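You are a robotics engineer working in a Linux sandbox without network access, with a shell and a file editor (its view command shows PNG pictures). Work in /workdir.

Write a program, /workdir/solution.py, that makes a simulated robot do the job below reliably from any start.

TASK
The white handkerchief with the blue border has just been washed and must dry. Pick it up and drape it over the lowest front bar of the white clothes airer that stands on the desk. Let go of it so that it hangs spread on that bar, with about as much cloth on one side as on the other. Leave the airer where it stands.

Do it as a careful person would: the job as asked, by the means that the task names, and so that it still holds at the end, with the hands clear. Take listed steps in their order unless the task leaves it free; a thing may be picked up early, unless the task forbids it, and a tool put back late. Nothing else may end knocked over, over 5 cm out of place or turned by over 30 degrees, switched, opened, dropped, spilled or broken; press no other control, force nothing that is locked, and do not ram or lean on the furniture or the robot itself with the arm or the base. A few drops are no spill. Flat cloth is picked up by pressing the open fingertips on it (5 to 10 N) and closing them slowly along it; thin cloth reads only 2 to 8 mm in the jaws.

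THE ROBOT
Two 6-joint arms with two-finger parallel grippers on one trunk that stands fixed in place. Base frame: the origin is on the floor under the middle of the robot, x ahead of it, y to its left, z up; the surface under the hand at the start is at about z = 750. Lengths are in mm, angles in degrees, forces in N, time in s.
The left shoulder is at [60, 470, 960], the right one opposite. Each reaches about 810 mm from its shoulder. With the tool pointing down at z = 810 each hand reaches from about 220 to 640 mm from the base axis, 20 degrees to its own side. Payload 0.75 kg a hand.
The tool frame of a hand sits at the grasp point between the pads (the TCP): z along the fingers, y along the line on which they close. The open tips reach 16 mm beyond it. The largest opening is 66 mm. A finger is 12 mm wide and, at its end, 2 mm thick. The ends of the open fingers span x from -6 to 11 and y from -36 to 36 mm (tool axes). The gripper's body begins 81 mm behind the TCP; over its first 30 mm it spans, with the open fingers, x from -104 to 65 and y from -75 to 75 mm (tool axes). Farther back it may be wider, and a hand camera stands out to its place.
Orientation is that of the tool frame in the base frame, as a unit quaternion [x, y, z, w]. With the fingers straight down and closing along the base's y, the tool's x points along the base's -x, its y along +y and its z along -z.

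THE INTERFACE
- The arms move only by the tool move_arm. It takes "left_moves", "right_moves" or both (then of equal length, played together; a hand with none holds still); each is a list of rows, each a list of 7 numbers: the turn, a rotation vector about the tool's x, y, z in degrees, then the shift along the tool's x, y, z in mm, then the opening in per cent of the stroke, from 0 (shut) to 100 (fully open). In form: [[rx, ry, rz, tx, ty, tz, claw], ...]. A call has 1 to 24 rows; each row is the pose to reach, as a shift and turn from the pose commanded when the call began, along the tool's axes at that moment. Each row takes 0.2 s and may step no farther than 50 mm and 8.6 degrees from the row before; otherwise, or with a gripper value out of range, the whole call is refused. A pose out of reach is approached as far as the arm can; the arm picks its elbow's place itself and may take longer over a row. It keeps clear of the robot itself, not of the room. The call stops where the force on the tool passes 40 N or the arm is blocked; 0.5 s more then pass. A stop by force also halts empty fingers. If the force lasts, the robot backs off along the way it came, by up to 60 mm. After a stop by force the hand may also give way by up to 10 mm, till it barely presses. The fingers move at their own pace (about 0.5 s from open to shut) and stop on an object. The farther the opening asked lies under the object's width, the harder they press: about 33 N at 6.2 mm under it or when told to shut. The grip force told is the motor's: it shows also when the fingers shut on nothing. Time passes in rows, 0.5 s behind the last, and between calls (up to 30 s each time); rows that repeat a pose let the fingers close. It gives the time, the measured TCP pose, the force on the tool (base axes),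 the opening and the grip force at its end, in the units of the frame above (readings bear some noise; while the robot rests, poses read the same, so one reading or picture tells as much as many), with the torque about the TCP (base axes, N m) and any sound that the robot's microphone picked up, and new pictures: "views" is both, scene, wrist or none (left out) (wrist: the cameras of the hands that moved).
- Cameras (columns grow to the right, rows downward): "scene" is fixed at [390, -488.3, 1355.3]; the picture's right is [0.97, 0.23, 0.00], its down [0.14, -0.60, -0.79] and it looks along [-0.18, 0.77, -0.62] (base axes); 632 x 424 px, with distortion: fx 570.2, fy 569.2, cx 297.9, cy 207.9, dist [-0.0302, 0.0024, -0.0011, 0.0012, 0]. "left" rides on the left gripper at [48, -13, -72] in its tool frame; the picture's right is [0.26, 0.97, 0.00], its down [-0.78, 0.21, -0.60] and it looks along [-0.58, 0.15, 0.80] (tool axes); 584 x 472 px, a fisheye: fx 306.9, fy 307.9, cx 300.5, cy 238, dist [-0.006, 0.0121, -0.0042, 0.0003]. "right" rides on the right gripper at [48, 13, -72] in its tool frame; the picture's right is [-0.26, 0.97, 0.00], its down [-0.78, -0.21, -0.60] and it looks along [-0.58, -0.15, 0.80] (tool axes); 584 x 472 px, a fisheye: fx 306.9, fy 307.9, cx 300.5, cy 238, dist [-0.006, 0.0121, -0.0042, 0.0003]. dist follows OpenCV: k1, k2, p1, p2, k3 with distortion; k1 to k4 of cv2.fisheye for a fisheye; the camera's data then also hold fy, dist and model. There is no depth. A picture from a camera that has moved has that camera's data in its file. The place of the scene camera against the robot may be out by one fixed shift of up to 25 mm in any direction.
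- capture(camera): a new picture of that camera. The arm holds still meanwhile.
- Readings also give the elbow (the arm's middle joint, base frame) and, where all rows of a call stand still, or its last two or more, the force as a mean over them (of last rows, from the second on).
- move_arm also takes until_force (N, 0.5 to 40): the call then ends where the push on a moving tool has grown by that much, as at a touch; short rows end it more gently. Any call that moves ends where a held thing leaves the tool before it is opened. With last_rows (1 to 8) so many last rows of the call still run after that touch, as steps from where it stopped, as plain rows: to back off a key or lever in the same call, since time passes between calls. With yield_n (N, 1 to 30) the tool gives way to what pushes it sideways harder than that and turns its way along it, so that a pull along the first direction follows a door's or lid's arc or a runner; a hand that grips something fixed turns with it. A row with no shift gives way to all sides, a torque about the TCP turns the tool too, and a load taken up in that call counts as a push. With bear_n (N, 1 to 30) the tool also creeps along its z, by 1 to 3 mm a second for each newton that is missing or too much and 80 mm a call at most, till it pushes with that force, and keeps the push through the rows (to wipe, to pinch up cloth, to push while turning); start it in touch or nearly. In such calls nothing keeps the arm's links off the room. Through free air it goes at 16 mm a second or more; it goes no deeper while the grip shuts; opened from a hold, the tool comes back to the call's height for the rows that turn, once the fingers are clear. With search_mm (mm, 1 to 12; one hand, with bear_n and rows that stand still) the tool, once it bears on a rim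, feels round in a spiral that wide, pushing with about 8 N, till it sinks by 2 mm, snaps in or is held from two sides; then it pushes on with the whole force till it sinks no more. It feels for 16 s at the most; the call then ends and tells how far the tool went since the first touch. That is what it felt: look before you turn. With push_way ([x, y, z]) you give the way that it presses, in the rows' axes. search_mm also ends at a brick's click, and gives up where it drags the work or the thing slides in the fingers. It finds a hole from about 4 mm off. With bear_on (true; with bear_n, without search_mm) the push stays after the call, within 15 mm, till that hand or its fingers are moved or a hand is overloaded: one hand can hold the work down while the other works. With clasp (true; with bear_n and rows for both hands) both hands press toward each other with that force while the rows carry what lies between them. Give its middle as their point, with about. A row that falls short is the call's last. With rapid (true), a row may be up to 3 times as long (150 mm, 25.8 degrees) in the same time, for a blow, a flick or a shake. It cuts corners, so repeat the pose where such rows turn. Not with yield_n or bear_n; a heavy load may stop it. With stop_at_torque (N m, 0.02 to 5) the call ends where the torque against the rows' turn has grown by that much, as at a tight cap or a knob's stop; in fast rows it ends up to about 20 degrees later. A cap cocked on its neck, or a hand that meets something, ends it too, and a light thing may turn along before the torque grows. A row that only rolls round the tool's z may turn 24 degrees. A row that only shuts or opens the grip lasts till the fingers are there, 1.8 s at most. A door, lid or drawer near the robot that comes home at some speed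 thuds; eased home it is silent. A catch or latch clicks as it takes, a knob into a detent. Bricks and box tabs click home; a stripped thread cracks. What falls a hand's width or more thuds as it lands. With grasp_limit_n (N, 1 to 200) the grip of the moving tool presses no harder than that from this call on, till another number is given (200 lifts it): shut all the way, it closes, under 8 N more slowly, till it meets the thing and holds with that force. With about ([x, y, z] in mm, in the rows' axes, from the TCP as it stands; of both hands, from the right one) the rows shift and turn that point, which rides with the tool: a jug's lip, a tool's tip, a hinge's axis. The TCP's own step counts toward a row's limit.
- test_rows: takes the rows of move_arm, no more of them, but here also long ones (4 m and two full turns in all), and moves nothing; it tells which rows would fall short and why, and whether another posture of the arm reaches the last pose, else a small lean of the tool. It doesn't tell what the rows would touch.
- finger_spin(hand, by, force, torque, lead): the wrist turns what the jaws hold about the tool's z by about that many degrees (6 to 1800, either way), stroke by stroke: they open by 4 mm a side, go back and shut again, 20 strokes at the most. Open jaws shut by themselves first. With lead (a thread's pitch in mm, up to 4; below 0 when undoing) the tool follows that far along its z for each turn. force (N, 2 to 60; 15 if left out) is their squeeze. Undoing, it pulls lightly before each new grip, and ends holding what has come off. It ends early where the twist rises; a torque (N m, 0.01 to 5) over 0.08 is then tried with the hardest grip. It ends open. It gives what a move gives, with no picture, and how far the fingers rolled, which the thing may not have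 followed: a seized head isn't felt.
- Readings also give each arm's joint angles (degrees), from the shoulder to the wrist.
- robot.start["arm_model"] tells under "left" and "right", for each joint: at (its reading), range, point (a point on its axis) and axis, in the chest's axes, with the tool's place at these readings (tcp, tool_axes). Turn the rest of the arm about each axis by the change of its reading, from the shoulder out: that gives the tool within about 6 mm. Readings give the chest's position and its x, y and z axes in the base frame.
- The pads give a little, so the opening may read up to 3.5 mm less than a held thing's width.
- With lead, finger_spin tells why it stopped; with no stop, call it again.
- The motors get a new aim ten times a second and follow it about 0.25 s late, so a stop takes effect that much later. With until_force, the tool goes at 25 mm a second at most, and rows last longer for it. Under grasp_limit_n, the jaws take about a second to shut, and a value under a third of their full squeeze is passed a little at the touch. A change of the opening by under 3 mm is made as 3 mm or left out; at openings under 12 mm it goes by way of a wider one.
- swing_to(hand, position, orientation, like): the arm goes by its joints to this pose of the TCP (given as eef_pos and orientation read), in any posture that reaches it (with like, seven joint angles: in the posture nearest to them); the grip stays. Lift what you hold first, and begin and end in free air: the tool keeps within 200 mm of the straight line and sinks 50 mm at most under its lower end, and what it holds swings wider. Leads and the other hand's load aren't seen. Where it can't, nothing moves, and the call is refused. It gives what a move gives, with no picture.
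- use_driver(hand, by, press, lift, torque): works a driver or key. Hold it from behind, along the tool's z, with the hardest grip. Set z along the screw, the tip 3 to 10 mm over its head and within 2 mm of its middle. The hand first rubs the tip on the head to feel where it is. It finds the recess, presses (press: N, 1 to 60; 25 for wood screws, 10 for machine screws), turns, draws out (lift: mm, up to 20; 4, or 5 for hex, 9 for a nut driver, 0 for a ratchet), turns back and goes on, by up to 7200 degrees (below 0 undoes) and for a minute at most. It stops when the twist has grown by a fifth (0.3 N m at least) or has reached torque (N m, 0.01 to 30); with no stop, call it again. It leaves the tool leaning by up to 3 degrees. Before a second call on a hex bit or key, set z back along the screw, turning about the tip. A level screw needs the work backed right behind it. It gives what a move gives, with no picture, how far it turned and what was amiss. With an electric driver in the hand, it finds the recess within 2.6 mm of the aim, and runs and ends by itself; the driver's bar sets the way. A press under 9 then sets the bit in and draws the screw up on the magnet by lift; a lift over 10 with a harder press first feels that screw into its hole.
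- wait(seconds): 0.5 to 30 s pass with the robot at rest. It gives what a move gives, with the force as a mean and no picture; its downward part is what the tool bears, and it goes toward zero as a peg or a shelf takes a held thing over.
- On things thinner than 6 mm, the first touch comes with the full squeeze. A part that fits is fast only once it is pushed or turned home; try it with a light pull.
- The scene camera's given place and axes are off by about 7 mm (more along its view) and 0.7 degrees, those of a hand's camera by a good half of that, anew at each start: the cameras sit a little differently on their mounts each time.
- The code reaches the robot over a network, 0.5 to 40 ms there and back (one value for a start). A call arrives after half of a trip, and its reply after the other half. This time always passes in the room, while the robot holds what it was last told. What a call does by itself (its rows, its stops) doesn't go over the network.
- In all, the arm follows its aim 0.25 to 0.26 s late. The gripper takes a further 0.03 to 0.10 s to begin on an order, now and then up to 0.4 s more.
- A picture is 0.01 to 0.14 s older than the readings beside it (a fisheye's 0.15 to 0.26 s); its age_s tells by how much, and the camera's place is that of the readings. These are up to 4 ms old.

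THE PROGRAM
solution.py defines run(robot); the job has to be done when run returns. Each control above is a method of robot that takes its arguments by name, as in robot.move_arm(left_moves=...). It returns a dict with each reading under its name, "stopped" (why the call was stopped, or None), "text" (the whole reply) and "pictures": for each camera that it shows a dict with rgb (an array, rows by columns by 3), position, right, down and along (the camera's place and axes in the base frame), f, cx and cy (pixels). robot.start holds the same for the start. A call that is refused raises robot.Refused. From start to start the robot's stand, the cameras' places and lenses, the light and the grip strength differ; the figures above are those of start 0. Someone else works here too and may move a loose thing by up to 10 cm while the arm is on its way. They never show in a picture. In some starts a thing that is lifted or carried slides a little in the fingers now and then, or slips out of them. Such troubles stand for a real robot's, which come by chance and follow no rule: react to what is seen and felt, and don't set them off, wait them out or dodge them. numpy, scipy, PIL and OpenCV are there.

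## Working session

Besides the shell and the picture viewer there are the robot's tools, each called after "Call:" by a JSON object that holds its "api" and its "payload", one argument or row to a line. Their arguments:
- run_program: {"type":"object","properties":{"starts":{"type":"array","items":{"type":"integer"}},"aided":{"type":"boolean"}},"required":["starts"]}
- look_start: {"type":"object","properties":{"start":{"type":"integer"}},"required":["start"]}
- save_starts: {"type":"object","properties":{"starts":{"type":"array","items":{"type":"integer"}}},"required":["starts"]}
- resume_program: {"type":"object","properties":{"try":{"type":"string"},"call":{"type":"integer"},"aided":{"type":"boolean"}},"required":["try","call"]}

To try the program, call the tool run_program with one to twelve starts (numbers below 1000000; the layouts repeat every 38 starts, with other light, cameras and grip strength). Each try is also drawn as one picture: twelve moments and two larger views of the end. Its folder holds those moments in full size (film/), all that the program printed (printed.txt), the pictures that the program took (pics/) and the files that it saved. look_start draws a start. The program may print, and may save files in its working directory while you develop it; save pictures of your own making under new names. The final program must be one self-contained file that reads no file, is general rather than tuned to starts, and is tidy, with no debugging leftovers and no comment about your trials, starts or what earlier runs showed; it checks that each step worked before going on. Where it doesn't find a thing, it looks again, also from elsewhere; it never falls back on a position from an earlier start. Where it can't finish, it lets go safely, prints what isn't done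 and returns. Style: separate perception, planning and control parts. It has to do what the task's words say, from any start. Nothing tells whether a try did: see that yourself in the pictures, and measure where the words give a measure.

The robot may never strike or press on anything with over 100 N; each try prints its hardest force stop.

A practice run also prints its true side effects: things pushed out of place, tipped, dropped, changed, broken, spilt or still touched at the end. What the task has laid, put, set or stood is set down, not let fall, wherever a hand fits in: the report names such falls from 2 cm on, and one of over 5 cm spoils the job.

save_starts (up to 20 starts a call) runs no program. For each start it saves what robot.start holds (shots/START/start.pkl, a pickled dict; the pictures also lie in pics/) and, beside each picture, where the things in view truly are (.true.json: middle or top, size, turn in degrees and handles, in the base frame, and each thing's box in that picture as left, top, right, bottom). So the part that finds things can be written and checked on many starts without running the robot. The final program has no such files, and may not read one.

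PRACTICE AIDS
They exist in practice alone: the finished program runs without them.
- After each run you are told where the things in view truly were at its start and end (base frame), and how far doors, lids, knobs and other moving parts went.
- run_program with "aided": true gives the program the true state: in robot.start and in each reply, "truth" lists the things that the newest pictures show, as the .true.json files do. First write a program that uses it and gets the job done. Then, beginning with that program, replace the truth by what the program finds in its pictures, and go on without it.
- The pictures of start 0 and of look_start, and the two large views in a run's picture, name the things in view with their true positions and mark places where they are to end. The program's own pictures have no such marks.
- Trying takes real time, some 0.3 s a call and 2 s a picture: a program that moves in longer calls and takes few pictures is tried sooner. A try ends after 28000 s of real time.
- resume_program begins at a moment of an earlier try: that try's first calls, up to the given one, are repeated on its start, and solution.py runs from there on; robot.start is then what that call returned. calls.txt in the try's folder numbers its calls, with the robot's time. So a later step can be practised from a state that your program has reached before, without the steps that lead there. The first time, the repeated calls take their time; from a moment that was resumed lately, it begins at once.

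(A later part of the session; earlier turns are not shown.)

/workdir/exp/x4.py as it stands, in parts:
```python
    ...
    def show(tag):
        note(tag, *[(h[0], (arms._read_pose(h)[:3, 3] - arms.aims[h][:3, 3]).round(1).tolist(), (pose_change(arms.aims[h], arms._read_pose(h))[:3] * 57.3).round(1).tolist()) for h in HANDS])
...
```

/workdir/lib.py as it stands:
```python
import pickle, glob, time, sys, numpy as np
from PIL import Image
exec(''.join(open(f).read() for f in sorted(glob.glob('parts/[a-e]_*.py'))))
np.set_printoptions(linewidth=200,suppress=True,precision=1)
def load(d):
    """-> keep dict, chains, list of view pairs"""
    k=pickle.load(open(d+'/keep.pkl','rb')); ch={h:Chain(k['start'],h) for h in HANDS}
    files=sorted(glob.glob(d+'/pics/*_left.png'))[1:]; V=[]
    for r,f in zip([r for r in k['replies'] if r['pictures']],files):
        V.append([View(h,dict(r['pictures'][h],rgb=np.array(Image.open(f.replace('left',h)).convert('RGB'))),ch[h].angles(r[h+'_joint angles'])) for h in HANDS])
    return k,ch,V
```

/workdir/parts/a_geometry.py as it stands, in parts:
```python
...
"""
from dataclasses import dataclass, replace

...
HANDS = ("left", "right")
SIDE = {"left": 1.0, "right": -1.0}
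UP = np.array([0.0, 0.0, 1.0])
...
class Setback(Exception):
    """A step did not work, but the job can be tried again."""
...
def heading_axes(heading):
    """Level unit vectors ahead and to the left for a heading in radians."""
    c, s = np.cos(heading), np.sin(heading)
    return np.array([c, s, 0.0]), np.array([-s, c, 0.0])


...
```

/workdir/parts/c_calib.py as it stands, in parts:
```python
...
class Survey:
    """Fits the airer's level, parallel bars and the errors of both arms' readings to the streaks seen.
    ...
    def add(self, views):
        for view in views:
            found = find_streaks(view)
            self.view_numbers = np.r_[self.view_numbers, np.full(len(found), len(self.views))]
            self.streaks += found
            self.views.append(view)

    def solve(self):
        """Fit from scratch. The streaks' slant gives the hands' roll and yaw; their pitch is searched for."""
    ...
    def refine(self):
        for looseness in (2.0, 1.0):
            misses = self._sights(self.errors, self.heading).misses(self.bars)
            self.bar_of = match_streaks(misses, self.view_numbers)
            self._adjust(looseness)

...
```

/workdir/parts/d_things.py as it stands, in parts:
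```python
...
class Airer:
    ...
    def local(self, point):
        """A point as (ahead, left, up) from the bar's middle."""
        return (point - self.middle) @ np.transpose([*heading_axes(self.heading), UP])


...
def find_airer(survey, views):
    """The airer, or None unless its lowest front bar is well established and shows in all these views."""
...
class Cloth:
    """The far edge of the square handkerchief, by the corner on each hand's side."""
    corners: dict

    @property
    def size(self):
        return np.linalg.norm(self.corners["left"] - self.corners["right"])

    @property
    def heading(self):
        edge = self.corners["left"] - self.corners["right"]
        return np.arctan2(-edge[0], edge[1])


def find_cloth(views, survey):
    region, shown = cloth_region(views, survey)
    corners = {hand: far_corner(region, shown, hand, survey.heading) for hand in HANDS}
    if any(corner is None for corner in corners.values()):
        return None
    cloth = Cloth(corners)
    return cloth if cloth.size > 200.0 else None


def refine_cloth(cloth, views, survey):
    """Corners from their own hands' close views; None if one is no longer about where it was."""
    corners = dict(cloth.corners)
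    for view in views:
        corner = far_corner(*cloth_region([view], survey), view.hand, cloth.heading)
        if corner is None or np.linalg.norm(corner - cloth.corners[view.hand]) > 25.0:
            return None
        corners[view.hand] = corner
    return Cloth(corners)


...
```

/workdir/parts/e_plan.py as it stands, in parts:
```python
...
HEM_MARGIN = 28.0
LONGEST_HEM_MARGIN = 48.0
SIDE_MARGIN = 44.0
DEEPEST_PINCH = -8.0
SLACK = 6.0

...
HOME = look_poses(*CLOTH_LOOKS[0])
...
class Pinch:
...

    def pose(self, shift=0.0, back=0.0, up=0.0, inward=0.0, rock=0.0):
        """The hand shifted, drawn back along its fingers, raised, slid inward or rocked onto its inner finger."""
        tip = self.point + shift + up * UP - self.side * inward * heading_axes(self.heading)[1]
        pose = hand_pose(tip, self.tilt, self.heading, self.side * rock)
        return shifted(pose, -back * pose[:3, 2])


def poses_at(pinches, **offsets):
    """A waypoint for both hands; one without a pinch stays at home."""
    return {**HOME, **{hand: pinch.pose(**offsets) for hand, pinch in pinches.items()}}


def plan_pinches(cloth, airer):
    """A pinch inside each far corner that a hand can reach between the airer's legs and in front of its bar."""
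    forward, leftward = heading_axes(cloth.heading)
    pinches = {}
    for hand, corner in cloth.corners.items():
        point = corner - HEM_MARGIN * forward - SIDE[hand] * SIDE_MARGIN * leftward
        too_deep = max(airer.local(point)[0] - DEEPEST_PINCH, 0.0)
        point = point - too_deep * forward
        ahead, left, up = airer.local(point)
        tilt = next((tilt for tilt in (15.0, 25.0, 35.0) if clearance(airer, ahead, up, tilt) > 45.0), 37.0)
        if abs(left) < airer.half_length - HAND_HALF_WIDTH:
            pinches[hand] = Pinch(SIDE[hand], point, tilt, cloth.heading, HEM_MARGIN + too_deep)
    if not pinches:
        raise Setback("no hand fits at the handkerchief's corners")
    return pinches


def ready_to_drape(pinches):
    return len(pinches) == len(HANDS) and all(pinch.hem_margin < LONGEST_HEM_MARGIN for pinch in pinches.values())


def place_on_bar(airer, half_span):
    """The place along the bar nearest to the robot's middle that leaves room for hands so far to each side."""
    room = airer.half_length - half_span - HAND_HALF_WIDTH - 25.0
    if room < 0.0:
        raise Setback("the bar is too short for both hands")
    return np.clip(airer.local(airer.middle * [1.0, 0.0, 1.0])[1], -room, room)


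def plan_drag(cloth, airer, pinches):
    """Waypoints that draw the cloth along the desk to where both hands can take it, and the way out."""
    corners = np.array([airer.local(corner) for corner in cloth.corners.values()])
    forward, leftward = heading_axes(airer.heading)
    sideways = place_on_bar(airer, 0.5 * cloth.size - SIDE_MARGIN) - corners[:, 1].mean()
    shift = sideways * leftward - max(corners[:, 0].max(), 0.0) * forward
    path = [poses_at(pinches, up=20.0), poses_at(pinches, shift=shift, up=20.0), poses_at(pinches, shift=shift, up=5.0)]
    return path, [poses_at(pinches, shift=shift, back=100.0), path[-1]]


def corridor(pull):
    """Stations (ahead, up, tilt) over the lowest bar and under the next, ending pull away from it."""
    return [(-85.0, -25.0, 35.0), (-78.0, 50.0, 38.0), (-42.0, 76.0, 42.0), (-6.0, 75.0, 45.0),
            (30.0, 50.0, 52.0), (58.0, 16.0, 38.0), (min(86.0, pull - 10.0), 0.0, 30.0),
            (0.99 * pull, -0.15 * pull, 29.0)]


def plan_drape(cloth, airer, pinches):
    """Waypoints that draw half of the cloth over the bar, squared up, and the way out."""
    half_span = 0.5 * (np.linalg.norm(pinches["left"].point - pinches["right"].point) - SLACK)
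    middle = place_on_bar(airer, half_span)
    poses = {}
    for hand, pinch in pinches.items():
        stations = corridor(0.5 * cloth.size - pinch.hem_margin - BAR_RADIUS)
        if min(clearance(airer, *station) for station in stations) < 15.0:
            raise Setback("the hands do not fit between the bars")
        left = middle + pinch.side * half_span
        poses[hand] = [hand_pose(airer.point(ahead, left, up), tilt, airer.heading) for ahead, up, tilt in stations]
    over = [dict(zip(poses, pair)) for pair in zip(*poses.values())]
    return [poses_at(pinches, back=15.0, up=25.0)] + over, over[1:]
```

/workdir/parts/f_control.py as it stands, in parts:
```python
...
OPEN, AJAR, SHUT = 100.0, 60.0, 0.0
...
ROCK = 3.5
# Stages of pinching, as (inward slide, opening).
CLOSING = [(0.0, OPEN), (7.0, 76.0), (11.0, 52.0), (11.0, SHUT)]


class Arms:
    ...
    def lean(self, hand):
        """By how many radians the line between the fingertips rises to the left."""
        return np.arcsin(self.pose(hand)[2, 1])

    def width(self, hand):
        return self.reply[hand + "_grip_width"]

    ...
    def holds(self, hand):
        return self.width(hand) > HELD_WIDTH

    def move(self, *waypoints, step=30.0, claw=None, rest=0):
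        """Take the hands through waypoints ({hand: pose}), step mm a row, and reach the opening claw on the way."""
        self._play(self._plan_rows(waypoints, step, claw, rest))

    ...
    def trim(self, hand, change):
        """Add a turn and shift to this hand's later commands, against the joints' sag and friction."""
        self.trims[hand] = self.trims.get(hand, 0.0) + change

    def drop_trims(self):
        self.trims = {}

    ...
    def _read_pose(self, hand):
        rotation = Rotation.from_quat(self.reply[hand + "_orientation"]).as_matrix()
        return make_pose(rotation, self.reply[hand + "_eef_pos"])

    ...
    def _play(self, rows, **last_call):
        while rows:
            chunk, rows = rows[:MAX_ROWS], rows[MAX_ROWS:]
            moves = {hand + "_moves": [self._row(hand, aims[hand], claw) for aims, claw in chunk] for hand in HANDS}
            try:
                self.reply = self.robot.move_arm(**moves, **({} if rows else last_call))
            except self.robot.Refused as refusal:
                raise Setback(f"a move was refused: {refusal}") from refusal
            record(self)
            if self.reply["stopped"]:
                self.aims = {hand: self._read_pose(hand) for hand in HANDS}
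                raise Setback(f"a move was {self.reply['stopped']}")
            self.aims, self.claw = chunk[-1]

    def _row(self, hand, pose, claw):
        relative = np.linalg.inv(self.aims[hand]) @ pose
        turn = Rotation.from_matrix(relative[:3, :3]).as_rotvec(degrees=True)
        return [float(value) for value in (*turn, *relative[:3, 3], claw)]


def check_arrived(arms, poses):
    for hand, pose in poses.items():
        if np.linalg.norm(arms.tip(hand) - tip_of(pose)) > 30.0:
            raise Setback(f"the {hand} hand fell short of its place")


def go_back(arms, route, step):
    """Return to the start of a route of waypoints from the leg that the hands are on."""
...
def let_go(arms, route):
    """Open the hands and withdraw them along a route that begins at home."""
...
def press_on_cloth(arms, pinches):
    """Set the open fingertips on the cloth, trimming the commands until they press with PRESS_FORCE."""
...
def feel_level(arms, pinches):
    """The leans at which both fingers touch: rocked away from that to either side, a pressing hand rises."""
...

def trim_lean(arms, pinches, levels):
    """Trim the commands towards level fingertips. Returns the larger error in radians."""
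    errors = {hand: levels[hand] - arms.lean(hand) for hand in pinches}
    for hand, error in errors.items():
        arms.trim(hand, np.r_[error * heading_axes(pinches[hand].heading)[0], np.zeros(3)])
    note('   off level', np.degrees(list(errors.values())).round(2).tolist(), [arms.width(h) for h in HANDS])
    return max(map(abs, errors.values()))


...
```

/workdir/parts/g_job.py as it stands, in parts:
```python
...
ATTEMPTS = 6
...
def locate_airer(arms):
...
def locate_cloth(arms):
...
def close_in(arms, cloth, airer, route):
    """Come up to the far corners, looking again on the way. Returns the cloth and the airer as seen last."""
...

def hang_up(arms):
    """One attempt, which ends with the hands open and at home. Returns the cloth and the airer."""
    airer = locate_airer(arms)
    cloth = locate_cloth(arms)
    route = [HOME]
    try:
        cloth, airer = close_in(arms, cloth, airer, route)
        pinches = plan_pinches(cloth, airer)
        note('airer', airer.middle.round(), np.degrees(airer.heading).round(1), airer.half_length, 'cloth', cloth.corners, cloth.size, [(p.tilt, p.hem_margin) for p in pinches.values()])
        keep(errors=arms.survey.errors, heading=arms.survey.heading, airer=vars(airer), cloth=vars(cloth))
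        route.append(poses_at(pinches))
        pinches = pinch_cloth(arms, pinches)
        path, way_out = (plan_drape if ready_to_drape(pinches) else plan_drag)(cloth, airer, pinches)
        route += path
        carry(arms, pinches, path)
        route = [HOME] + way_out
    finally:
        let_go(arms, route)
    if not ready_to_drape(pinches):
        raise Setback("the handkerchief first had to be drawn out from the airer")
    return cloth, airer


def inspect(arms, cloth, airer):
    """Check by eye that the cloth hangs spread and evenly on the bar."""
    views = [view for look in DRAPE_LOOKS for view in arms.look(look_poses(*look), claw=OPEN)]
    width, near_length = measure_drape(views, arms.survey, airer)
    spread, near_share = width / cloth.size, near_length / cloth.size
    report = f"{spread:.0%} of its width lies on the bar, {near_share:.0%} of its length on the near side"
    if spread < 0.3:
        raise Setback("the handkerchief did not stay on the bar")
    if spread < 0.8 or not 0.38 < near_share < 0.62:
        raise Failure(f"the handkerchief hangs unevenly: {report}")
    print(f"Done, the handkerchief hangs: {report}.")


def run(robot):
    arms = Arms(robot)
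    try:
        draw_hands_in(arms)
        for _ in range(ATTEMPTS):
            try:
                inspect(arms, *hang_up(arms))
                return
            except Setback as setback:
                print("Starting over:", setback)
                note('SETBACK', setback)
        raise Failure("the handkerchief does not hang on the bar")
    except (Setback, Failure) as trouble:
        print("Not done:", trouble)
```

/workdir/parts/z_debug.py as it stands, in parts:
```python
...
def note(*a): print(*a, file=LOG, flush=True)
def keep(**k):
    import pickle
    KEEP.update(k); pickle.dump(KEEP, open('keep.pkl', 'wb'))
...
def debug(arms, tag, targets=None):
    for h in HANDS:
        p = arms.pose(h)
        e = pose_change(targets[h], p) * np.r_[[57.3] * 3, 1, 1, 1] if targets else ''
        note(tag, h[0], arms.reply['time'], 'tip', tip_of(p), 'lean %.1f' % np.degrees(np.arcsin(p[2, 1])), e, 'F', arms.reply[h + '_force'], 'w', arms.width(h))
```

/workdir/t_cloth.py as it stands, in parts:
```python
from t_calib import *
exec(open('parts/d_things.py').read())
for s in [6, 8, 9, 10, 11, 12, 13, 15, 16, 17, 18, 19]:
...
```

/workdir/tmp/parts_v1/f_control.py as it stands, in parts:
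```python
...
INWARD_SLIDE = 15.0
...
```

```bash
cd /workdir && cat > trace.py <<'EOF'
import sys, pickle, numpy as np
np.set_printoptions(linewidth=200,suppress=True,precision=0)
k=pickle.load(open(sys.argv[1]+'/keep.pkl','rb')); R=k['replies']
b,a=int(sys.argv[2]),int(sys.argv[3])
for i,r in enumerate(R):
    if r['stopped']:
        for j in range(i-b,min(i+a+1,len(R))):
            q=R[j]; print('*' if j==i else ' ',j+1,q['time'],*[(np.array(q[h+'_eef_pos']),np.array(q[h+'_force']),q[h+'_grip_width'],q[h+'_grip_force']) for h in ('left','right')])
        print()
EOF
for s in 34 35 37; do echo == $s; python3 trace.py runs/024_start$s 3 1 | sed 's/array//g'; done; grep -E "^(airer|shut)" runs/024_start3[457]/log.txt | cut -c10-230
```

```text
== 34
  15 30.4 (([418.,  74., 768.]), ([-5., 10., 12.]), 65.8, 0.0) (([ 440., -155.,  772.]), ([-5., -9., 11.]), 65.9, 0.0)
  16 32.5 (([419.,  69., 768.]), ([-4.,  6., 11.]), 48.4, 0.6) (([ 441., -152.,  772.]), ([ -8., -12.,  13.]), 48.5, 0.7)
  17 34.0 (([419.,  68., 768.]), ([-5., 11., 14.]), 33.0, 0.6) (([ 440., -147.,  771.]), ([ -7., -11.,  13.]), 34.4, 0.9)
* 18 38.8 (([418.,  62., 768.]), ([-1.,  3.,  2.]), 6.7, 0.1) (([ 439., -141.,  772.]), ([ 2.,  1., -0.]), 7.7, 0.3)
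  19 40.5 (([418.,  63., 768.]), ([-3.,  6.,  0.]), 39.7, 0.0) (([ 438., -141.,  772.]), ([-2., -3., -0.]), 39.4, 0.2)

== 35
  16 31.9 (([400.,  72., 769.]), ([-5., 13., 10.]), 65.8, 0.0) (([ 420., -142.,  770.]), ([-4., -6., 11.]), 65.9, 0.1)
  17 33.5 (([403.,  67., 769.]), ([-6., 15., 13.]), 48.6, 0.4) (([ 422., -139.,  769.]), ([ -5., -12.,  13.]), 50.3, 0.1)
  18 35.0 (([404.,  63., 769.]), ([-6., 15., 11.]), 34.2, 1.2) (([ 422., -135.,  769.]), ([-3., -9., 13.]), 34.2, 0.1)
* 19 38.0 (([400.,  56., 769.]), ([ 3., -3., -0.]), 4.3, 0.4) (([ 417., -126.,  769.]), ([-1., -3.,  0.]), 4.1, 0.7)
  20 40.2 (([400.,  56., 770.]), ([ 2., -5.,  0.]), 39.8, 0.1) (([ 418., -126.,  770.]), ([ 1.,  2., -1.]), 39.6, 0.0)

== 37
  16 32.2 (([411.,  69., 768.]), ([-5.,  7., 11.]), 66.0, 0.0) (([ 439., -148.,  772.]), ([ -7., -10.,  13.]), 66.0, 0.1)
  17 33.7 (([413.,  65., 768.]), ([-7., 15., 12.]), 48.5, 0.2) (([ 440., -144.,  772.]), ([ -6., -13.,  14.]), 50.2, 0.2)
  18 35.8 (([413.,  62., 768.]), ([-6., 12., 12.]), 32.6, 0.4) (([ 439., -138.,  772.]), ([-4., -4., 13.]), 34.0, 0.6)
* 19 39.7 (([411.,  56., 768.]), ([-0., -1.,  1.]), 4.2, 0.4) (([ 436., -132.,  771.]), ([-2., -2.,  1.]), 4.2, 0.7)
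  20 41.7 (([410.,  56., 768.]), ([0., 0., 1.]), 39.4, 0.0) (([ 436., -132.,  772.]), ([-0.,  1.,  1.]), 39.8, 0.2)

  46 105.7 (([408.,  50., 768.]), ([-6., 13.,  9.]), 66.0, 0.0) (([ 443., -117.,  771.]), ([-5., -9., 13.]), 66.0, 0.1)
  47 107.2 (([410.,  46., 768.]), ([-8., 16., 10.]), 50.5, 0.4) (([ 443., -114.,  771.]), ([ -6., -14.,  12.]), 50.3, 0.5)
  48 109.3 (([411.,  44., 768.]), ([-8., 17., 11.]), 32.1, 0.8) (([ 444., -113.,  771.]), ([-3., -7., 13.]), 33.8, 0.1)
* 49 111.9 (([413.,  44., 768.]), ([-1., -0.,  0.]), 13.3, 1.7) (([ 445., -113.,  771.]), ([-3., -5.,  1.]), 16.3, 0.1)
  50 118.8 (([413.,  44., 768.]), ([-3.,  8.,  1.]), 37.4, 0.0) (([ 447., -112.,  772.]), ([1., 2., 0.]), 37.1, 0.0)

  66 155.8 (([414.,  54., 768.]), ([-5., 11., 11.]), 65.3, 0.0) (([ 440., -116.,  771.]), ([ -6., -10.,  11.]), 65.6, 0.1)
  67 157.9 (([417.,  49., 768.]), ([-8., 14., 12.]), 50.7, 0.8) (([ 440., -113.,  771.]), ([ -6., -12.,  14.]), 48.5, 0.4)
  68 160.0 (([418.,  48., 768.]), ([-10.,  22.,  15.]), 32.3, 1.7) (([ 441., -111.,  771.]), ([ -7., -17.,  16.]), 34.2, 0.0)
* 69 164.3 (([420.,  47., 768.]), ([-1.,  2.,  1.]), 8.2, 3.7) (([ 443., -111.,  771.]), ([-4., -6.,  2.]), 8.5, 2.9)
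  70 166.1 (([420.,  47., 768.]), ([ 3., -5.,  1.]), 40.0, 0.1) (([ 444., -111.,  771.]), ([ 0.,  0., -0.]), 39.3, 0.1)

  85 202.4 (([414.,  47., 768.]), ([-5., 14., 12.]), 65.6, 0.0) (([ 449., -110.,  771.]), ([ -5., -11.,  10.]), 66.0, 0.0)
  86 203.4 (([414.,  47., 768.]), ([-4., 13., 11.]), 65.6, 0.0) (([ 448., -110.,  771.]), ([ -5., -10.,  11.]), 66.0, 0.0)
  87 205.5 (([416.,  46., 768.]), ([-9., 24., 13.]), 49.1, 0.9) (([ 451., -112.,  771.]), ([ -4., -15.,  14.]), 49.6, 0.5)
* 88 207.1 (([419.,  46., 768.]), ([-4.,  9.,  1.]), 33.2, 0.7) (([ 453., -113.,  771.]), ([1., 0., 0.]), 34.9, 0.1)
  89 208.9 (([419.,  46., 768.]), ([-0.,  3.,  0.]), 50.0, 0.0) (([ 453., -113.,  771.]), ([0., 0., 0.]), 49.8, 0.1)

  105 245.6 (([418.,  60., 768.]), ([-7., 12., 10.]), 65.5, 0.2) (([ 448., -104.,  771.]), ([ -6., -10.,  12.]), 65.6, 0.1)
  106 247.3 (([420.,  56., 768.]), ([-7., 17., 11.]), 48.5, 0.0) (([ 449., -102.,  770.]), ([ -9., -17.,  14.]), 49.0, 0.1)
  107 249.4 (([424.,  56., 768.]), ([-12.,  26.,  16.]), 33.3, 0.8) (([ 452., -102.,  770.]), ([ -1., -13.,  13.]), 32.5, 1.9)
* 108 254.0 (([426.,  55., 768.]), ([-0.,  3., -0.]), 3.4, 24.0) (([ 454., -103.,  770.]), ([-3., -8.,  1.]), 8.7, 9.8)
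  109 255.7 (([426.,  55., 768.]), ([ 2., -5., -0.]), 40.1, 0.0) (([ 454., -104.,  771.]), ([1., 2., 1.]), 39.8, 0.1)

start34/log.txt:airer [458. -83. 874.] 0.2 255.0 cloth {'left': array([444.3, 119.3, 751. ]), 'right': array([ 468.3, -190. ,  751. ])} 310.26297089906024 [(37.0, 28.0), (37.0, 28.0)]
start34/log.txt:airer [ 458. -120.  873.] 0.0 290.0 cloth {'left': array([444.3, 111.3, 751. ]), 'right': array([ 483.7, -154.7,  751. ])} 268.89237830610057 [(37.0, 28.0), (37.0, 28.0)]
start34/log.txt:shut l 86.5 tip [432.8  49.1 756.8] lean -0.5  F [-0.5, 1.8, 12.6] w 2.4
start34/log.txt:shut r 86.5 tip [ 454.6 -103.7  752.6] lean 0.7  F [-3.9, -8.1, 10.1] w 2.2
start35/log.txt:airer [446. -83. 868.] 0.2 255.0 cloth {'left': array([421. , 115.3, 751. ]), 'right': array([ 447.7, -184. ,  751. ])} 300.5188106517719 [(37.0, 28.0), (37.0, 28.0)]
start35/log.txt:airer [445. -84. 868.] 0.2 255.0 cloth {'left': array([437.7,  90.7, 751. ]), 'right': array([ 458.3, -162. ,  751. ])} 253.5104643906353 [(37.0, 28.0), (37.0, 28.0)]
start35/log.txt:shut l 90.5 tip [424.7  36.  749.7] lean 0.3  F [-4.8, 18.2, 11.9] w 2.0
start35/log.txt:shut r 90.5 tip [ 436.5 -113.   749.9] lean 0.3  F [-6.7, -19.3, 14.1] w 7.6
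start37/log.txt:airer [450. -73. 877.] 0.9 250.0 cloth {'left': array([436.3, 121.3, 751. ]), 'right': array([ 468.3, -186. ,  751. ])} 308.9947860041942 [(37.0, 28.0), (37.0, 28.0)]
start37/log.txt:airer [ 450. -114.  874.] 0.8 290.0 cloth {'left': array([431. , 103.3, 751. ]), 'right': array([ 473., -154.,  751.])} 260.7382680859188 [(37.0, 28.0), (37.0, 28.0)]
start37/log.txt:airer [ 451. -114.  877.] 0.8 290.0 cloth {'left': array([440.3, 103.3, 751. ]), 'right': array([ 468.3, -154. ,  751. ])} 258.85216716196226 [(37.0, 28.0), (37.0, 28.0)]
start37/log.txt:airer [ 451. -114.  876.] 0.7 290.0 cloth {'left': array([437. ,  99.3, 751. ]), 'right': array([ 476.3, -145.3,  751. ])} 247.80816953621382 [(37.0, 28.0), (37.0, 28.0)]
start37/log.txt:airer [ 454. -113.  876.] 0.8 290.0 cloth {'left': array([442.3, 113.3, 751. ]), 'right': array([ 484.3, -139.3,  751. ])} 256.1336456704672 [(37.0, 28.0), (37.0, np.float64(31.377951077076844))]
```

View /workdir/runs/024_start35/film.png

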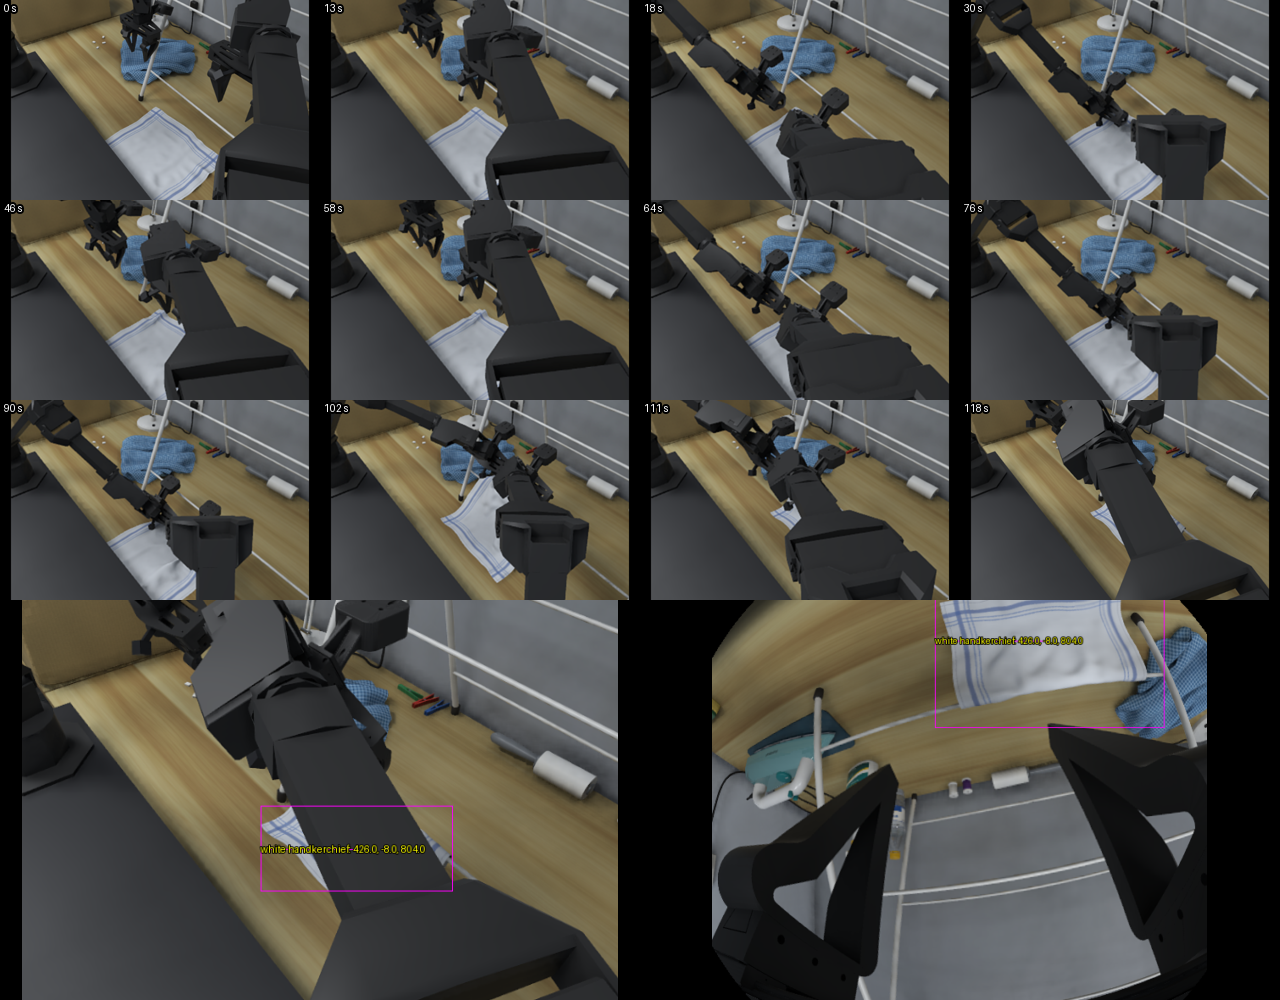

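```bash
cd /workdir && python3 - <<'EOF'
p='parts/a_geometry.py'; s=open(p).read()
s=s.replace('from dataclasses import','import re\nfrom dataclasses import')
open(p,'w').write(s)

p='parts/d_things.py'; s=open(p).read()
s=s.replace('''    """The far edge of the square handkerchief, by the corner on each hand's side."""
    corners: dict

    @property
    def size(self):
''','''    """The square handkerchief: its far corner on each hand's side, and its size when it lies flat."""
    corners: dict
    size: float

    @property
    def span(self):
''')
s=s.replace('''def find_cloth(views, survey):
''','''def find_cloth(views, survey):
    """The cloth on the desk, or None if its far corners do not both show."""
''')
s=s.replace('''    cloth = Cloth(corners)
    return cloth if cloth.size > 200.0 else None
''','''    span = np.linalg.norm(corners["left"] - corners["right"])
    return Cloth(corners, span) if span > 200.0 else None
''')
s=s.replace('    return Cloth(corners)\n','    return Cloth(corners, cloth.size)\n')
open(p,'w').write(s)

p='parts/e_plan.py'; s=open(p).read()
s=s.replace('SIDE_MARGIN = 44.0\n','SIDE_MARGIN = 44.0\nLEAST_HAND_SPAN = 204.0\n')
s=s.replace('''    pinches = {}
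    for hand, corner in cloth.corners.items():
        point = corner - HEM_MARGIN * forward - SIDE[hand] * SIDE_MARGIN * leftward
''','''    side_margin = min(SIDE_MARGIN, 0.5 * (cloth.span - LEAST_HAND_SPAN))
    pinches = {}
    for hand, corner in cloth.corners.items():
        point = corner - HEM_MARGIN * forward - SIDE[hand] * side_margin * leftward
''')
s=s.replace('''    def pose(self, shift=0.0, back=0.0, up=0.0, inward=0.0, rock=0.0):
        """The hand shifted, drawn back along its fingers, raised, slid inward or rocked onto its inner finger."""
        tip = self.point + shift + up * UP''','''    def pose(self, back=0.0, up=0.0, inward=0.0, rock=0.0):
        """The hand drawn back along its fingers, raised, slid inward or rocked onto its inner finger."""
        tip = self.point + up * UP''')
a=s.index('def plan_drag'); b=s.index('def corridor')
s=s[:a]+'''def plan_drag(cloth, airer, pinches):
    """Where to take these pinches so that the cloth comes to lie where both hands can reach its corners."""
    corners = np.array([airer.local(corner) for corner in cloth.corners.values()])
    forward, leftward = heading_axes(airer.heading)
    sideways = place_on_bar(airer, 0.5 * cloth.span - SIDE_MARGIN) - corners[:, 1].mean()
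    shift = sideways * leftward - max(corners[:, 0].max(), 0.0) * forward
    return {hand: replace(pinch, point=pinch.point + shift) for hand, pinch in pinches.items()}


'''+s[b:]
s=s.replace('''    """Waypoints that draw half of the cloth over the bar, squared up, and the way out."""''','''    """Waypoints that draw half of the cloth over the bar, squared up."""''')
s=s.replace('''    over = [dict(zip(poses, pair)) for pair in zip(*poses.values())]
    return [poses_at(pinches, back=15.0, up=25.0)] + over, over[1:]
''','''    return [dict(zip(poses, pair)) for pair in zip(*poses.values())]
''')
open(p,'w').write(s)

p='parts/f_control.py'; s=open(p).read()
s=s.replace('''# Stages of pinching, as (inward slide, opening).
CLOSING = [(0.0, OPEN), (7.0, 76.0), (11.0, 52.0), (11.0, SHUT)]
''','INWARD_SLIDE = 12.0\n')
s=s.replace('''            if self.reply["stopped"]:
                self.aims = {hand: self._read_pose(hand) for hand in HANDS}
                raise Setback(f"a move was {self.reply['stopped']}")
            self.aims, self.claw = chunk[-1]
''','''            if self.reply["stopped"]:
                rows = self._take_stop(chunk) + rows
            else:
                self.aims, self.claw = chunk[-1]

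    def _take_stop(self, rows):
        """The rows still to play if the cloth has only shifted between the fingers; other stops are setbacks."""
        self.aims = {hand: self._read_pose(hand) for hand in HANDS}
        shift = re.search(r"row (\\d+).*held thing", self.reply["stopped"])
        note('STOP', self.reply["stopped"], [self.width(h) for h in HANDS])
        if shift and len(rows) > 1 and all(self.holds(hand) for hand in HANDS):
            return rows[min(int(shift[1]), len(rows) - 1):]
        raise Setback(f"a move was {self.reply['stopped']}")
''')
a=s.index('def trim_lean')
s=s[:a]+'''def level_fingers(arms, pinches):
    levels = feel_level(arms, pinches)
    for _ in range(4):
        arms.move(poses_at(pinches), rest=1)
        errors = {hand: levels[hand] - arms.lean(hand) for hand in pinches}
        note('   off level', np.degrees(list(errors.values())).round(2).tolist())
        if max(map(abs, errors.values())) < np.radians(0.3):
            return
        for hand, error in errors.items():
            arms.trim(hand, np.r_[error * heading_axes(pinches[hand].heading)[0], np.zeros(3)])


def pinch_cloth(arms, pinches):
    """Shut the hands on a fold each. Returns the pinches as made.

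    The hands slide inward as they begin to shut, so that their inner fingers do not pull the cloth from each other.
    """
    press_on_cloth(arms, pinches)
    level_fingers(arms, pinches)
    slid = poses_at(pinches, inward=INWARD_SLIDE)
    arms.move(slid, slid, claw=SHUT, rest=2)
    debug(arms, 'shut')
    arms.drop_trims()
    return {hand: replace(pinch, point=arms.tip(hand)) for hand, pinch in pinches.items()}


def set_down(arms, pinches):
    """Put the pinched folds on the desk and smooth them out with the opening fingers."""
    press_on_cloth(arms, pinches)
    arms.move(poses_at(pinches, inward=-2.0 * INWARD_SLIDE), claw=OPEN, rest=1)
    arms.drop_trims()
    arms.move(poses_at(pinches, inward=-INWARD_SLIDE, up=35.0), step=14.0)


def carry(arms, pinches, waypoints):
    """Lift the cloth and carry it through the waypoints. If that fails, lay it back where it was taken."""
    path = [poses_at(pinches, back=15.0, up=25.0)] + waypoints
    try:
        for waypoint in path:
            arms.move(waypoint, step=11.0)
            debug(arms, 'carry', waypoint)
            for hand in pinches:
                if not arms.holds(hand):
                    raise Setback(f"the {hand} hand does not hold the handkerchief")
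            check_arrived(arms, waypoint)
    except Setback:
        go_back(arms, path, step=11.0)
        set_down(arms, pinches)
        raise


'''
open(p,'w').write(s)

p='parts/g_job.py'; s=open(p).read()
a=s.index('def hang_up'); b=s.index('def inspect')
s=s[:a]+'''def hang_up(arms, cloth, airer):
    """One attempt, which ends with the hands open and at home."""
    route = [HOME]
    try:
        cloth, airer = close_in(arms, cloth, airer, route)
        pinches = plan_pinches(cloth, airer)
        note('airer', airer.middle.round(), np.degrees(airer.heading).round(1), airer.half_length, 'cloth', cloth.corners, round(cloth.size), round(cloth.span), [(p.tilt, p.hem_margin) for p in pinches.values()])
        keep(errors=arms.survey.errors, heading=arms.survey.heading, airer=vars(airer), cloth=vars(cloth))
        route.append(poses_at(pinches))
        pinches = pinch_cloth(arms, pinches)
        if not ready_to_drape(pinches):
            moved = plan_drag(cloth, airer, pinches)
            carry(arms, pinches, [poses_at(moved, up=25.0)])
            route = [HOME, poses_at(moved, back=100.0), poses_at(moved)]
            set_down(arms, moved)
            raise Setback("the handkerchief first had to be drawn out from the airer")
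        waypoints = plan_drape(cloth, airer, pinches)
        route += waypoints
        carry(arms, pinches, waypoints)
        route = [HOME] + waypoints[1:]
    finally:
        let_go(arms, route)


'''+s[b:]
s=s.replace('''        for _ in range(ATTEMPTS):
            try:
                inspect(arms, *hang_up(arms))
                return
''','''        size = 0.0
        for _ in range(ATTEMPTS):
            try:
                airer, cloth = locate_airer(arms), locate_cloth(arms)
                size = cloth.size = max(size, cloth.size)
                hang_up(arms, cloth, airer)
                inspect(arms, cloth, airer)
                return
''')
open(p,'w').write(s)
EOF
./build.sh
cat > t_size.py <<'EOF'
from lib import *
for d in sorted(glob.glob('runs/024_*'))+sorted(glob.glob('runs/022_*')):
    k,ch,V=load(d); S=Survey(ch)
    for v in V[:5]: S.add(v)
    S.solve(); c=find_cloth(V[5],S); out=[c.size]
    for v in V[6:8]: S.add(v); S.refine(); c=refine_cloth(c,v,S); out.append(c.span)
    print(d[5:],np.array(out), find_airer(S,V[7]).middle)
EOF
python3 t_size.py
```

```text
024_start31 [297.5 312.3 309.5] [ 453.4 -113.1  864. ]
024_start32 [309.6 310.2 310.4] [ 399.  -122.6  873.1]
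024_start33 [301.5 305.  305.6] [447.5 -87.5 873.3]
024_start34 [303.7 311.5 310.3] [457.7 -83.3 874.3]
024_start35 [304.1 304.5 300.5] [445.7 -83.2 868.1]
024_start37 [302.5 304.3 309. ] [450.2 -73.2 876.8]
024_start38 [298.6 296.7 296.4] [443.9 -43.6 869.2]
024_start39 [306.6 307.9 306.6] [392.8 -84.  872.6]
022_start20 [300.8 306.2 303.5] [ 446.  -124.4  864.4]
022_start21 [299.3 305.5 303.5] [445.3 -70.  868.1]
022_start25 [300.  319.3 319.4] [ 444.1 -117.1  869. ]
022_start27 [304.5 305.3 304.1] [ 439.1 -130.7  872.9]
022_start9 [309.3 311.4 312.2] [445.8 -46.1 874.6]
```

```bash
cd /workdir; ls; wc -l parts/*.py solution.py; ls runs | tail -5
```

```text
build.sh
calib.py
corr.py
exp
fmax.py
geo.py
head.py
joints.py
lib.py
lib0.py
log.txt
mont.py
parts
pics
prof.py
rods.py
runs
shots
solution.py
start0
t_calib.py
t_cloth.py
t_col.py
t_corr.py
t_dbg.py
t_end.py
t_end2.py
t_match.py
t_size.py
tips.py
tmp
trace.py
tri.py
xbuild.sh
  112 parts/a_geometry.py
   97 parts/b_rods.py
  154 parts/c_calib.py
  160 parts/d_things.py
  133 parts/e_plan.py
  238 parts/f_control.py
  105 parts/g_job.py
   17 parts/z_debug.py
 1016 solution.py
 2032 total
024_start34
024_start35
024_start37
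024_start38
024_start39
```

```bash
cd /workdir; cat parts/a_*.py parts/e_*.py
```

```text
"""Drape the handkerchief over the lowest front bar of the clothes airer.

Both hands pinch the cloth's far corners, draw it over the bar until half of it
has passed, let go and come back the same way. The hand cameras find the cloth
and the bars; the bars also show how far the joint readings are off.

Lengths are in mm, angles in degrees unless said otherwise, poses are 4 x 4
matrices in the base frame.
"""
import re
from dataclasses import dataclass, replace

import cv2
import numpy as np
from scipy import ndimage
from scipy.optimize import least_squares
from scipy.spatial.transform import Rotation

HANDS = ("left", "right")
SIDE = {"left": 1.0, "right": -1.0}
UP = np.array([0.0, 0.0, 1.0])
DESK_Z = 750.0


class Setback(Exception):
    """A step did not work, but the job can be tried again."""


class Failure(Exception):
    """The job cannot be finished."""


# ------------------------------------------------------------------ geometry

def unit(v):
    return v / np.linalg.norm(v, axis=-1, keepdims=True)


def make_pose(rotation, position):
    pose = np.eye(4)
    pose[:3, :3] = rotation
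    pose[:3, 3] = position
    return pose


def pose_change(start, end):
    """Turn (rotation vector, radians) and shift from start to end, in base axes."""
    turn = Rotation.from_matrix(end[:3, :3] @ start[:3, :3].T).as_rotvec()
    return np.r_[turn, end[:3, 3] - start[:3, 3]]


def changed(pose, change):
    turn = Rotation.from_rotvec(change[:3]).as_matrix()
    return make_pose(turn @ pose[:3, :3], pose[:3, 3] + change[3:])


def shifted(pose, shift):
    return make_pose(pose[:3, :3], pose[:3, 3] + shift)


def heading_axes(heading):
    """Level unit vectors ahead and to the left for a heading in radians."""
    c, s = np.cos(heading), np.sin(heading)
    return np.array([c, s, 0.0]), np.array([-s, c, 0.0])


class Chain:
    """One arm's kinematics. Joint angles are in radians."""

    def __init__(self, start, hand):
        model = start["arm_model"][hand]
        self.joints = [i for i, axis in enumerate(model["axis"]) if any(axis)]
        self.axes = unit(np.array(model["axis"], float)[self.joints])
        self.points = np.array(model["point"], float)[self.joints]
        self.home = self.angles(model["at"])
        self.chest = make_pose(np.transpose(start["chest axes"]), start["chest position"])
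        tool = Rotation.from_matrix(np.transpose(model["tool_axes"])).as_matrix()
        self.tool = make_pose(tool, model["tcp"])

    def angles(self, reading):
        return np.radians(np.array(reading, float)[self.joints])

    def forward(self, angles):
        """Tool poses for rows of joint angles."""
        turns = np.atleast_2d(angles) - self.home
        poses = self.chest
        for axis, point, turn in zip(self.axes, self.points, turns.T):
            step = np.tile(np.eye(4), (len(turns), 1, 1))
            step[:, :3, :3] = Rotation.from_rotvec(np.outer(turn, axis)).as_matrix()
            step[:, :3, 3] = point - step[:, :3, :3] @ point
            poses = poses @ step
        return poses @ self.tool

    def inverse(self, pose, angles):
        """Joint angles near the given ones that bring the tool as close to pose as it gets."""
        scale = np.array([200.0] * 3 + [1.0] * 3)
        nudges = 1e-4 * np.vstack([np.zeros(6), np.eye(6)])
        for _ in range(15):
            here, *nudged = self.forward(angles + nudges)
            error = scale * pose_change(here, pose)
            if np.linalg.norm(error) < 1.0:
                break
            slope = np.transpose([scale * pose_change(here, p) for p in nudged]) / 1e-4
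            step = np.linalg.solve(slope.T @ slope + 100.0 * np.eye(6), slope.T @ error)
            angles = angles + step / max(1.0, np.abs(step).max() / 0.3)
        return angles

    def correction(self, angles, offsets):
        """Transforms that carry poses as read to where they are if the joints are off by offsets."""
        return self.forward(angles + offsets) @ np.linalg.inv(self.forward(angles))


# ------------------------------------------------------------------ planning

# The fingertips' edge that meets the desk, in the tool frame.
TIP = np.array([9.0, 0.0, 16.0])
# The hand's side outline from that edge: (up along the fingers, towards the camera mount).
HAND_OUTLINE = np.array([
    (0, -2), (0, 15), (58, 36), (97, 41), (100, 51), (125, 54), (128, 74), (104, 117), (127, 127),
    (150, 79), (147, 51), (175, 51), (230, 41), (240, 9), (230, -21), (128, -21), (105, -26),
    (100, -53), (88, -57), (76, -46), (92, -19), (58, -18)], np.float32)
HAND_HALF_WIDTH = 75.0
BAR_RADIUS = 4.0

HEM_MARGIN = 28.0
LONGEST_HEM_MARGIN = 48.0
SIDE_MARGIN = 44.0
LEAST_HAND_SPAN = 204.0
DEEPEST_PINCH = -8.0
SLACK = 6.0

# Places of the fingertips for looking, as (x, z, tilt); all lie close to the robot.
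BAR_LOOKS = [(290, 1130, 35), (310, 1190, 68), (290, 1010, 45), (290, 930, 55), (265, 1035, 5)]
MORE_BAR_LOOKS = [(270, 1150, 55), (270, 1070, 60), (270, 970, 40), (270, 1060, 25)]
CLOTH_LOOKS = [(265, 1035, 5), (270, 1100, 12), (280, 960, 20)]
DRAPE_LOOKS = [(270, 970, 40), (270, 1090, 28)]
LOOK_SPREAD = 130.0


def hand_pose(tip, tilt, heading=0.0, roll=0.0):
    """The tool pose with its fingertips at tip, the fingers tilted forward from straight down."""
    rotation = Rotation.from_euler("ZXY", [heading, np.radians(roll), np.radians(180.0 - tilt)]).as_matrix()
    return make_pose(rotation, tip - rotation @ TIP)


def tip_of(pose):
    return pose[:3, 3] + pose[:3, :3] @ TIP


def look_poses(x, z, tilt):
    return {hand: hand_pose(np.array([x, SIDE[hand] * LOOK_SPREAD, z]), tilt) for hand in HANDS}


HOME = look_poses(*CLOTH_LOOKS[0])


def clearance(airer, ahead, up, tilt):
    """The gap between the bars and a hand whose tips are that far ahead of and above the lowest one."""
    sin, cos = np.sin(np.radians(tilt)), np.cos(np.radians(tilt))
    bars = np.vstack([(0.0, 0.0), airer.other_bars]) - (ahead, up)
    in_hand = bars @ np.array([[-sin, cos], [cos, sin]])
    return min(-cv2.pointPolygonTest(HAND_OUTLINE, tuple(map(float, bar)), True) for bar in in_hand) - BAR_RADIUS


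@dataclass
class Pinch:
    """Where one hand pinches the cloth, and how much cloth lies beyond that point."""
    side: float
    point: np.ndarray
    tilt: float
    heading: float
    hem_margin: float

    def pose(self, back=0.0, up=0.0, inward=0.0, rock=0.0):
        """The hand drawn back along its fingers, raised, slid inward or rocked onto its inner finger."""
        tip = self.point + up * UP - self.side * inward * heading_axes(self.heading)[1]
        pose = hand_pose(tip, self.tilt, self.heading, self.side * rock)
        return shifted(pose, -back * pose[:3, 2])


def poses_at(pinches, **offsets):
    """A waypoint for both hands; one without a pinch stays at home."""
    return {**HOME, **{hand: pinch.pose(**offsets) for hand, pinch in pinches.items()}}


def plan_pinches(cloth, airer):
    """A pinch inside each far corner that a hand can reach between the airer's legs and in front of its bar."""
    forward, leftward = heading_axes(cloth.heading)
    side_margin = min(SIDE_MARGIN, 0.5 * (cloth.span - LEAST_HAND_SPAN))
    pinches = {}
    for hand, corner in cloth.corners.items():
        point = corner - HEM_MARGIN * forward - SIDE[hand] * side_margin * leftward
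        too_deep = max(airer.local(point)[0] - DEEPEST_PINCH, 0.0)
        point = point - too_deep * forward
        ahead, left, up = airer.local(point)
        tilt = next((tilt for tilt in (15.0, 25.0, 35.0) if clearance(airer, ahead, up, tilt) > 45.0), 37.0)
        if abs(left) < airer.half_length - HAND_HALF_WIDTH:
            pinches[hand] = Pinch(SIDE[hand], point, tilt, cloth.heading, HEM_MARGIN + too_deep)
    if not pinches:
        raise Setback("no hand fits at the handkerchief's corners")
    return pinches


def ready_to_drape(pinches):
    return len(pinches) == len(HANDS) and all(pinch.hem_margin < LONGEST_HEM_MARGIN for pinch in pinches.values())


def place_on_bar(airer, half_span):
    """The place along the bar nearest to the robot's middle that leaves room for hands so far to each side."""
    room = airer.half_length - half_span - HAND_HALF_WIDTH - 25.0
    if room < 0.0:
        raise Setback("the bar is too short for both hands")
    return np.clip(airer.local(airer.middle * [1.0, 0.0, 1.0])[1], -room, room)


def plan_drag(cloth, airer, pinches):
    """Where to take these pinches so that the cloth comes to lie where both hands can reach its corners."""
    corners = np.array([airer.local(corner) for corner in cloth.corners.values()])
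    forward, leftward = heading_axes(airer.heading)
    sideways = place_on_bar(airer, 0.5 * cloth.span - SIDE_MARGIN) - corners[:, 1].mean()
    shift = sideways * leftward - max(corners[:, 0].max(), 0.0) * forward
    return {hand: replace(pinch, point=pinch.point + shift) for hand, pinch in pinches.items()}


def corridor(pull):
    """Stations (ahead, up, tilt) over the lowest bar and under the next, ending pull away from it."""
    return [(-85.0, -25.0, 35.0), (-78.0, 50.0, 38.0), (-42.0, 76.0, 42.0), (-6.0, 75.0, 45.0),
            (30.0, 50.0, 52.0), (58.0, 16.0, 38.0), (min(86.0, pull - 10.0), 0.0, 30.0),
            (0.99 * pull, -0.15 * pull, 29.0)]


def plan_drape(cloth, airer, pinches):
    """Waypoints that draw half of the cloth over the bar, squared up."""
    half_span = 0.5 * (np.linalg.norm(pinches["left"].point - pinches["right"].point) - SLACK)
    middle = place_on_bar(airer, half_span)
    poses = {}
    for hand, pinch in pinches.items():
        stations = corridor(0.5 * cloth.size - pinch.hem_margin - BAR_RADIUS)
        if min(clearance(airer, *station) for station in stations) < 15.0:
            raise Setback("the hands do not fit between the bars")
        left = middle + pinch.side * half_span
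        poses[hand] = [hand_pose(airer.point(ahead, left, up), tilt, airer.heading) for ahead, up, tilt in stations]
    return [dict(zip(poses, pair)) for pair in zip(*poses.values())]
```

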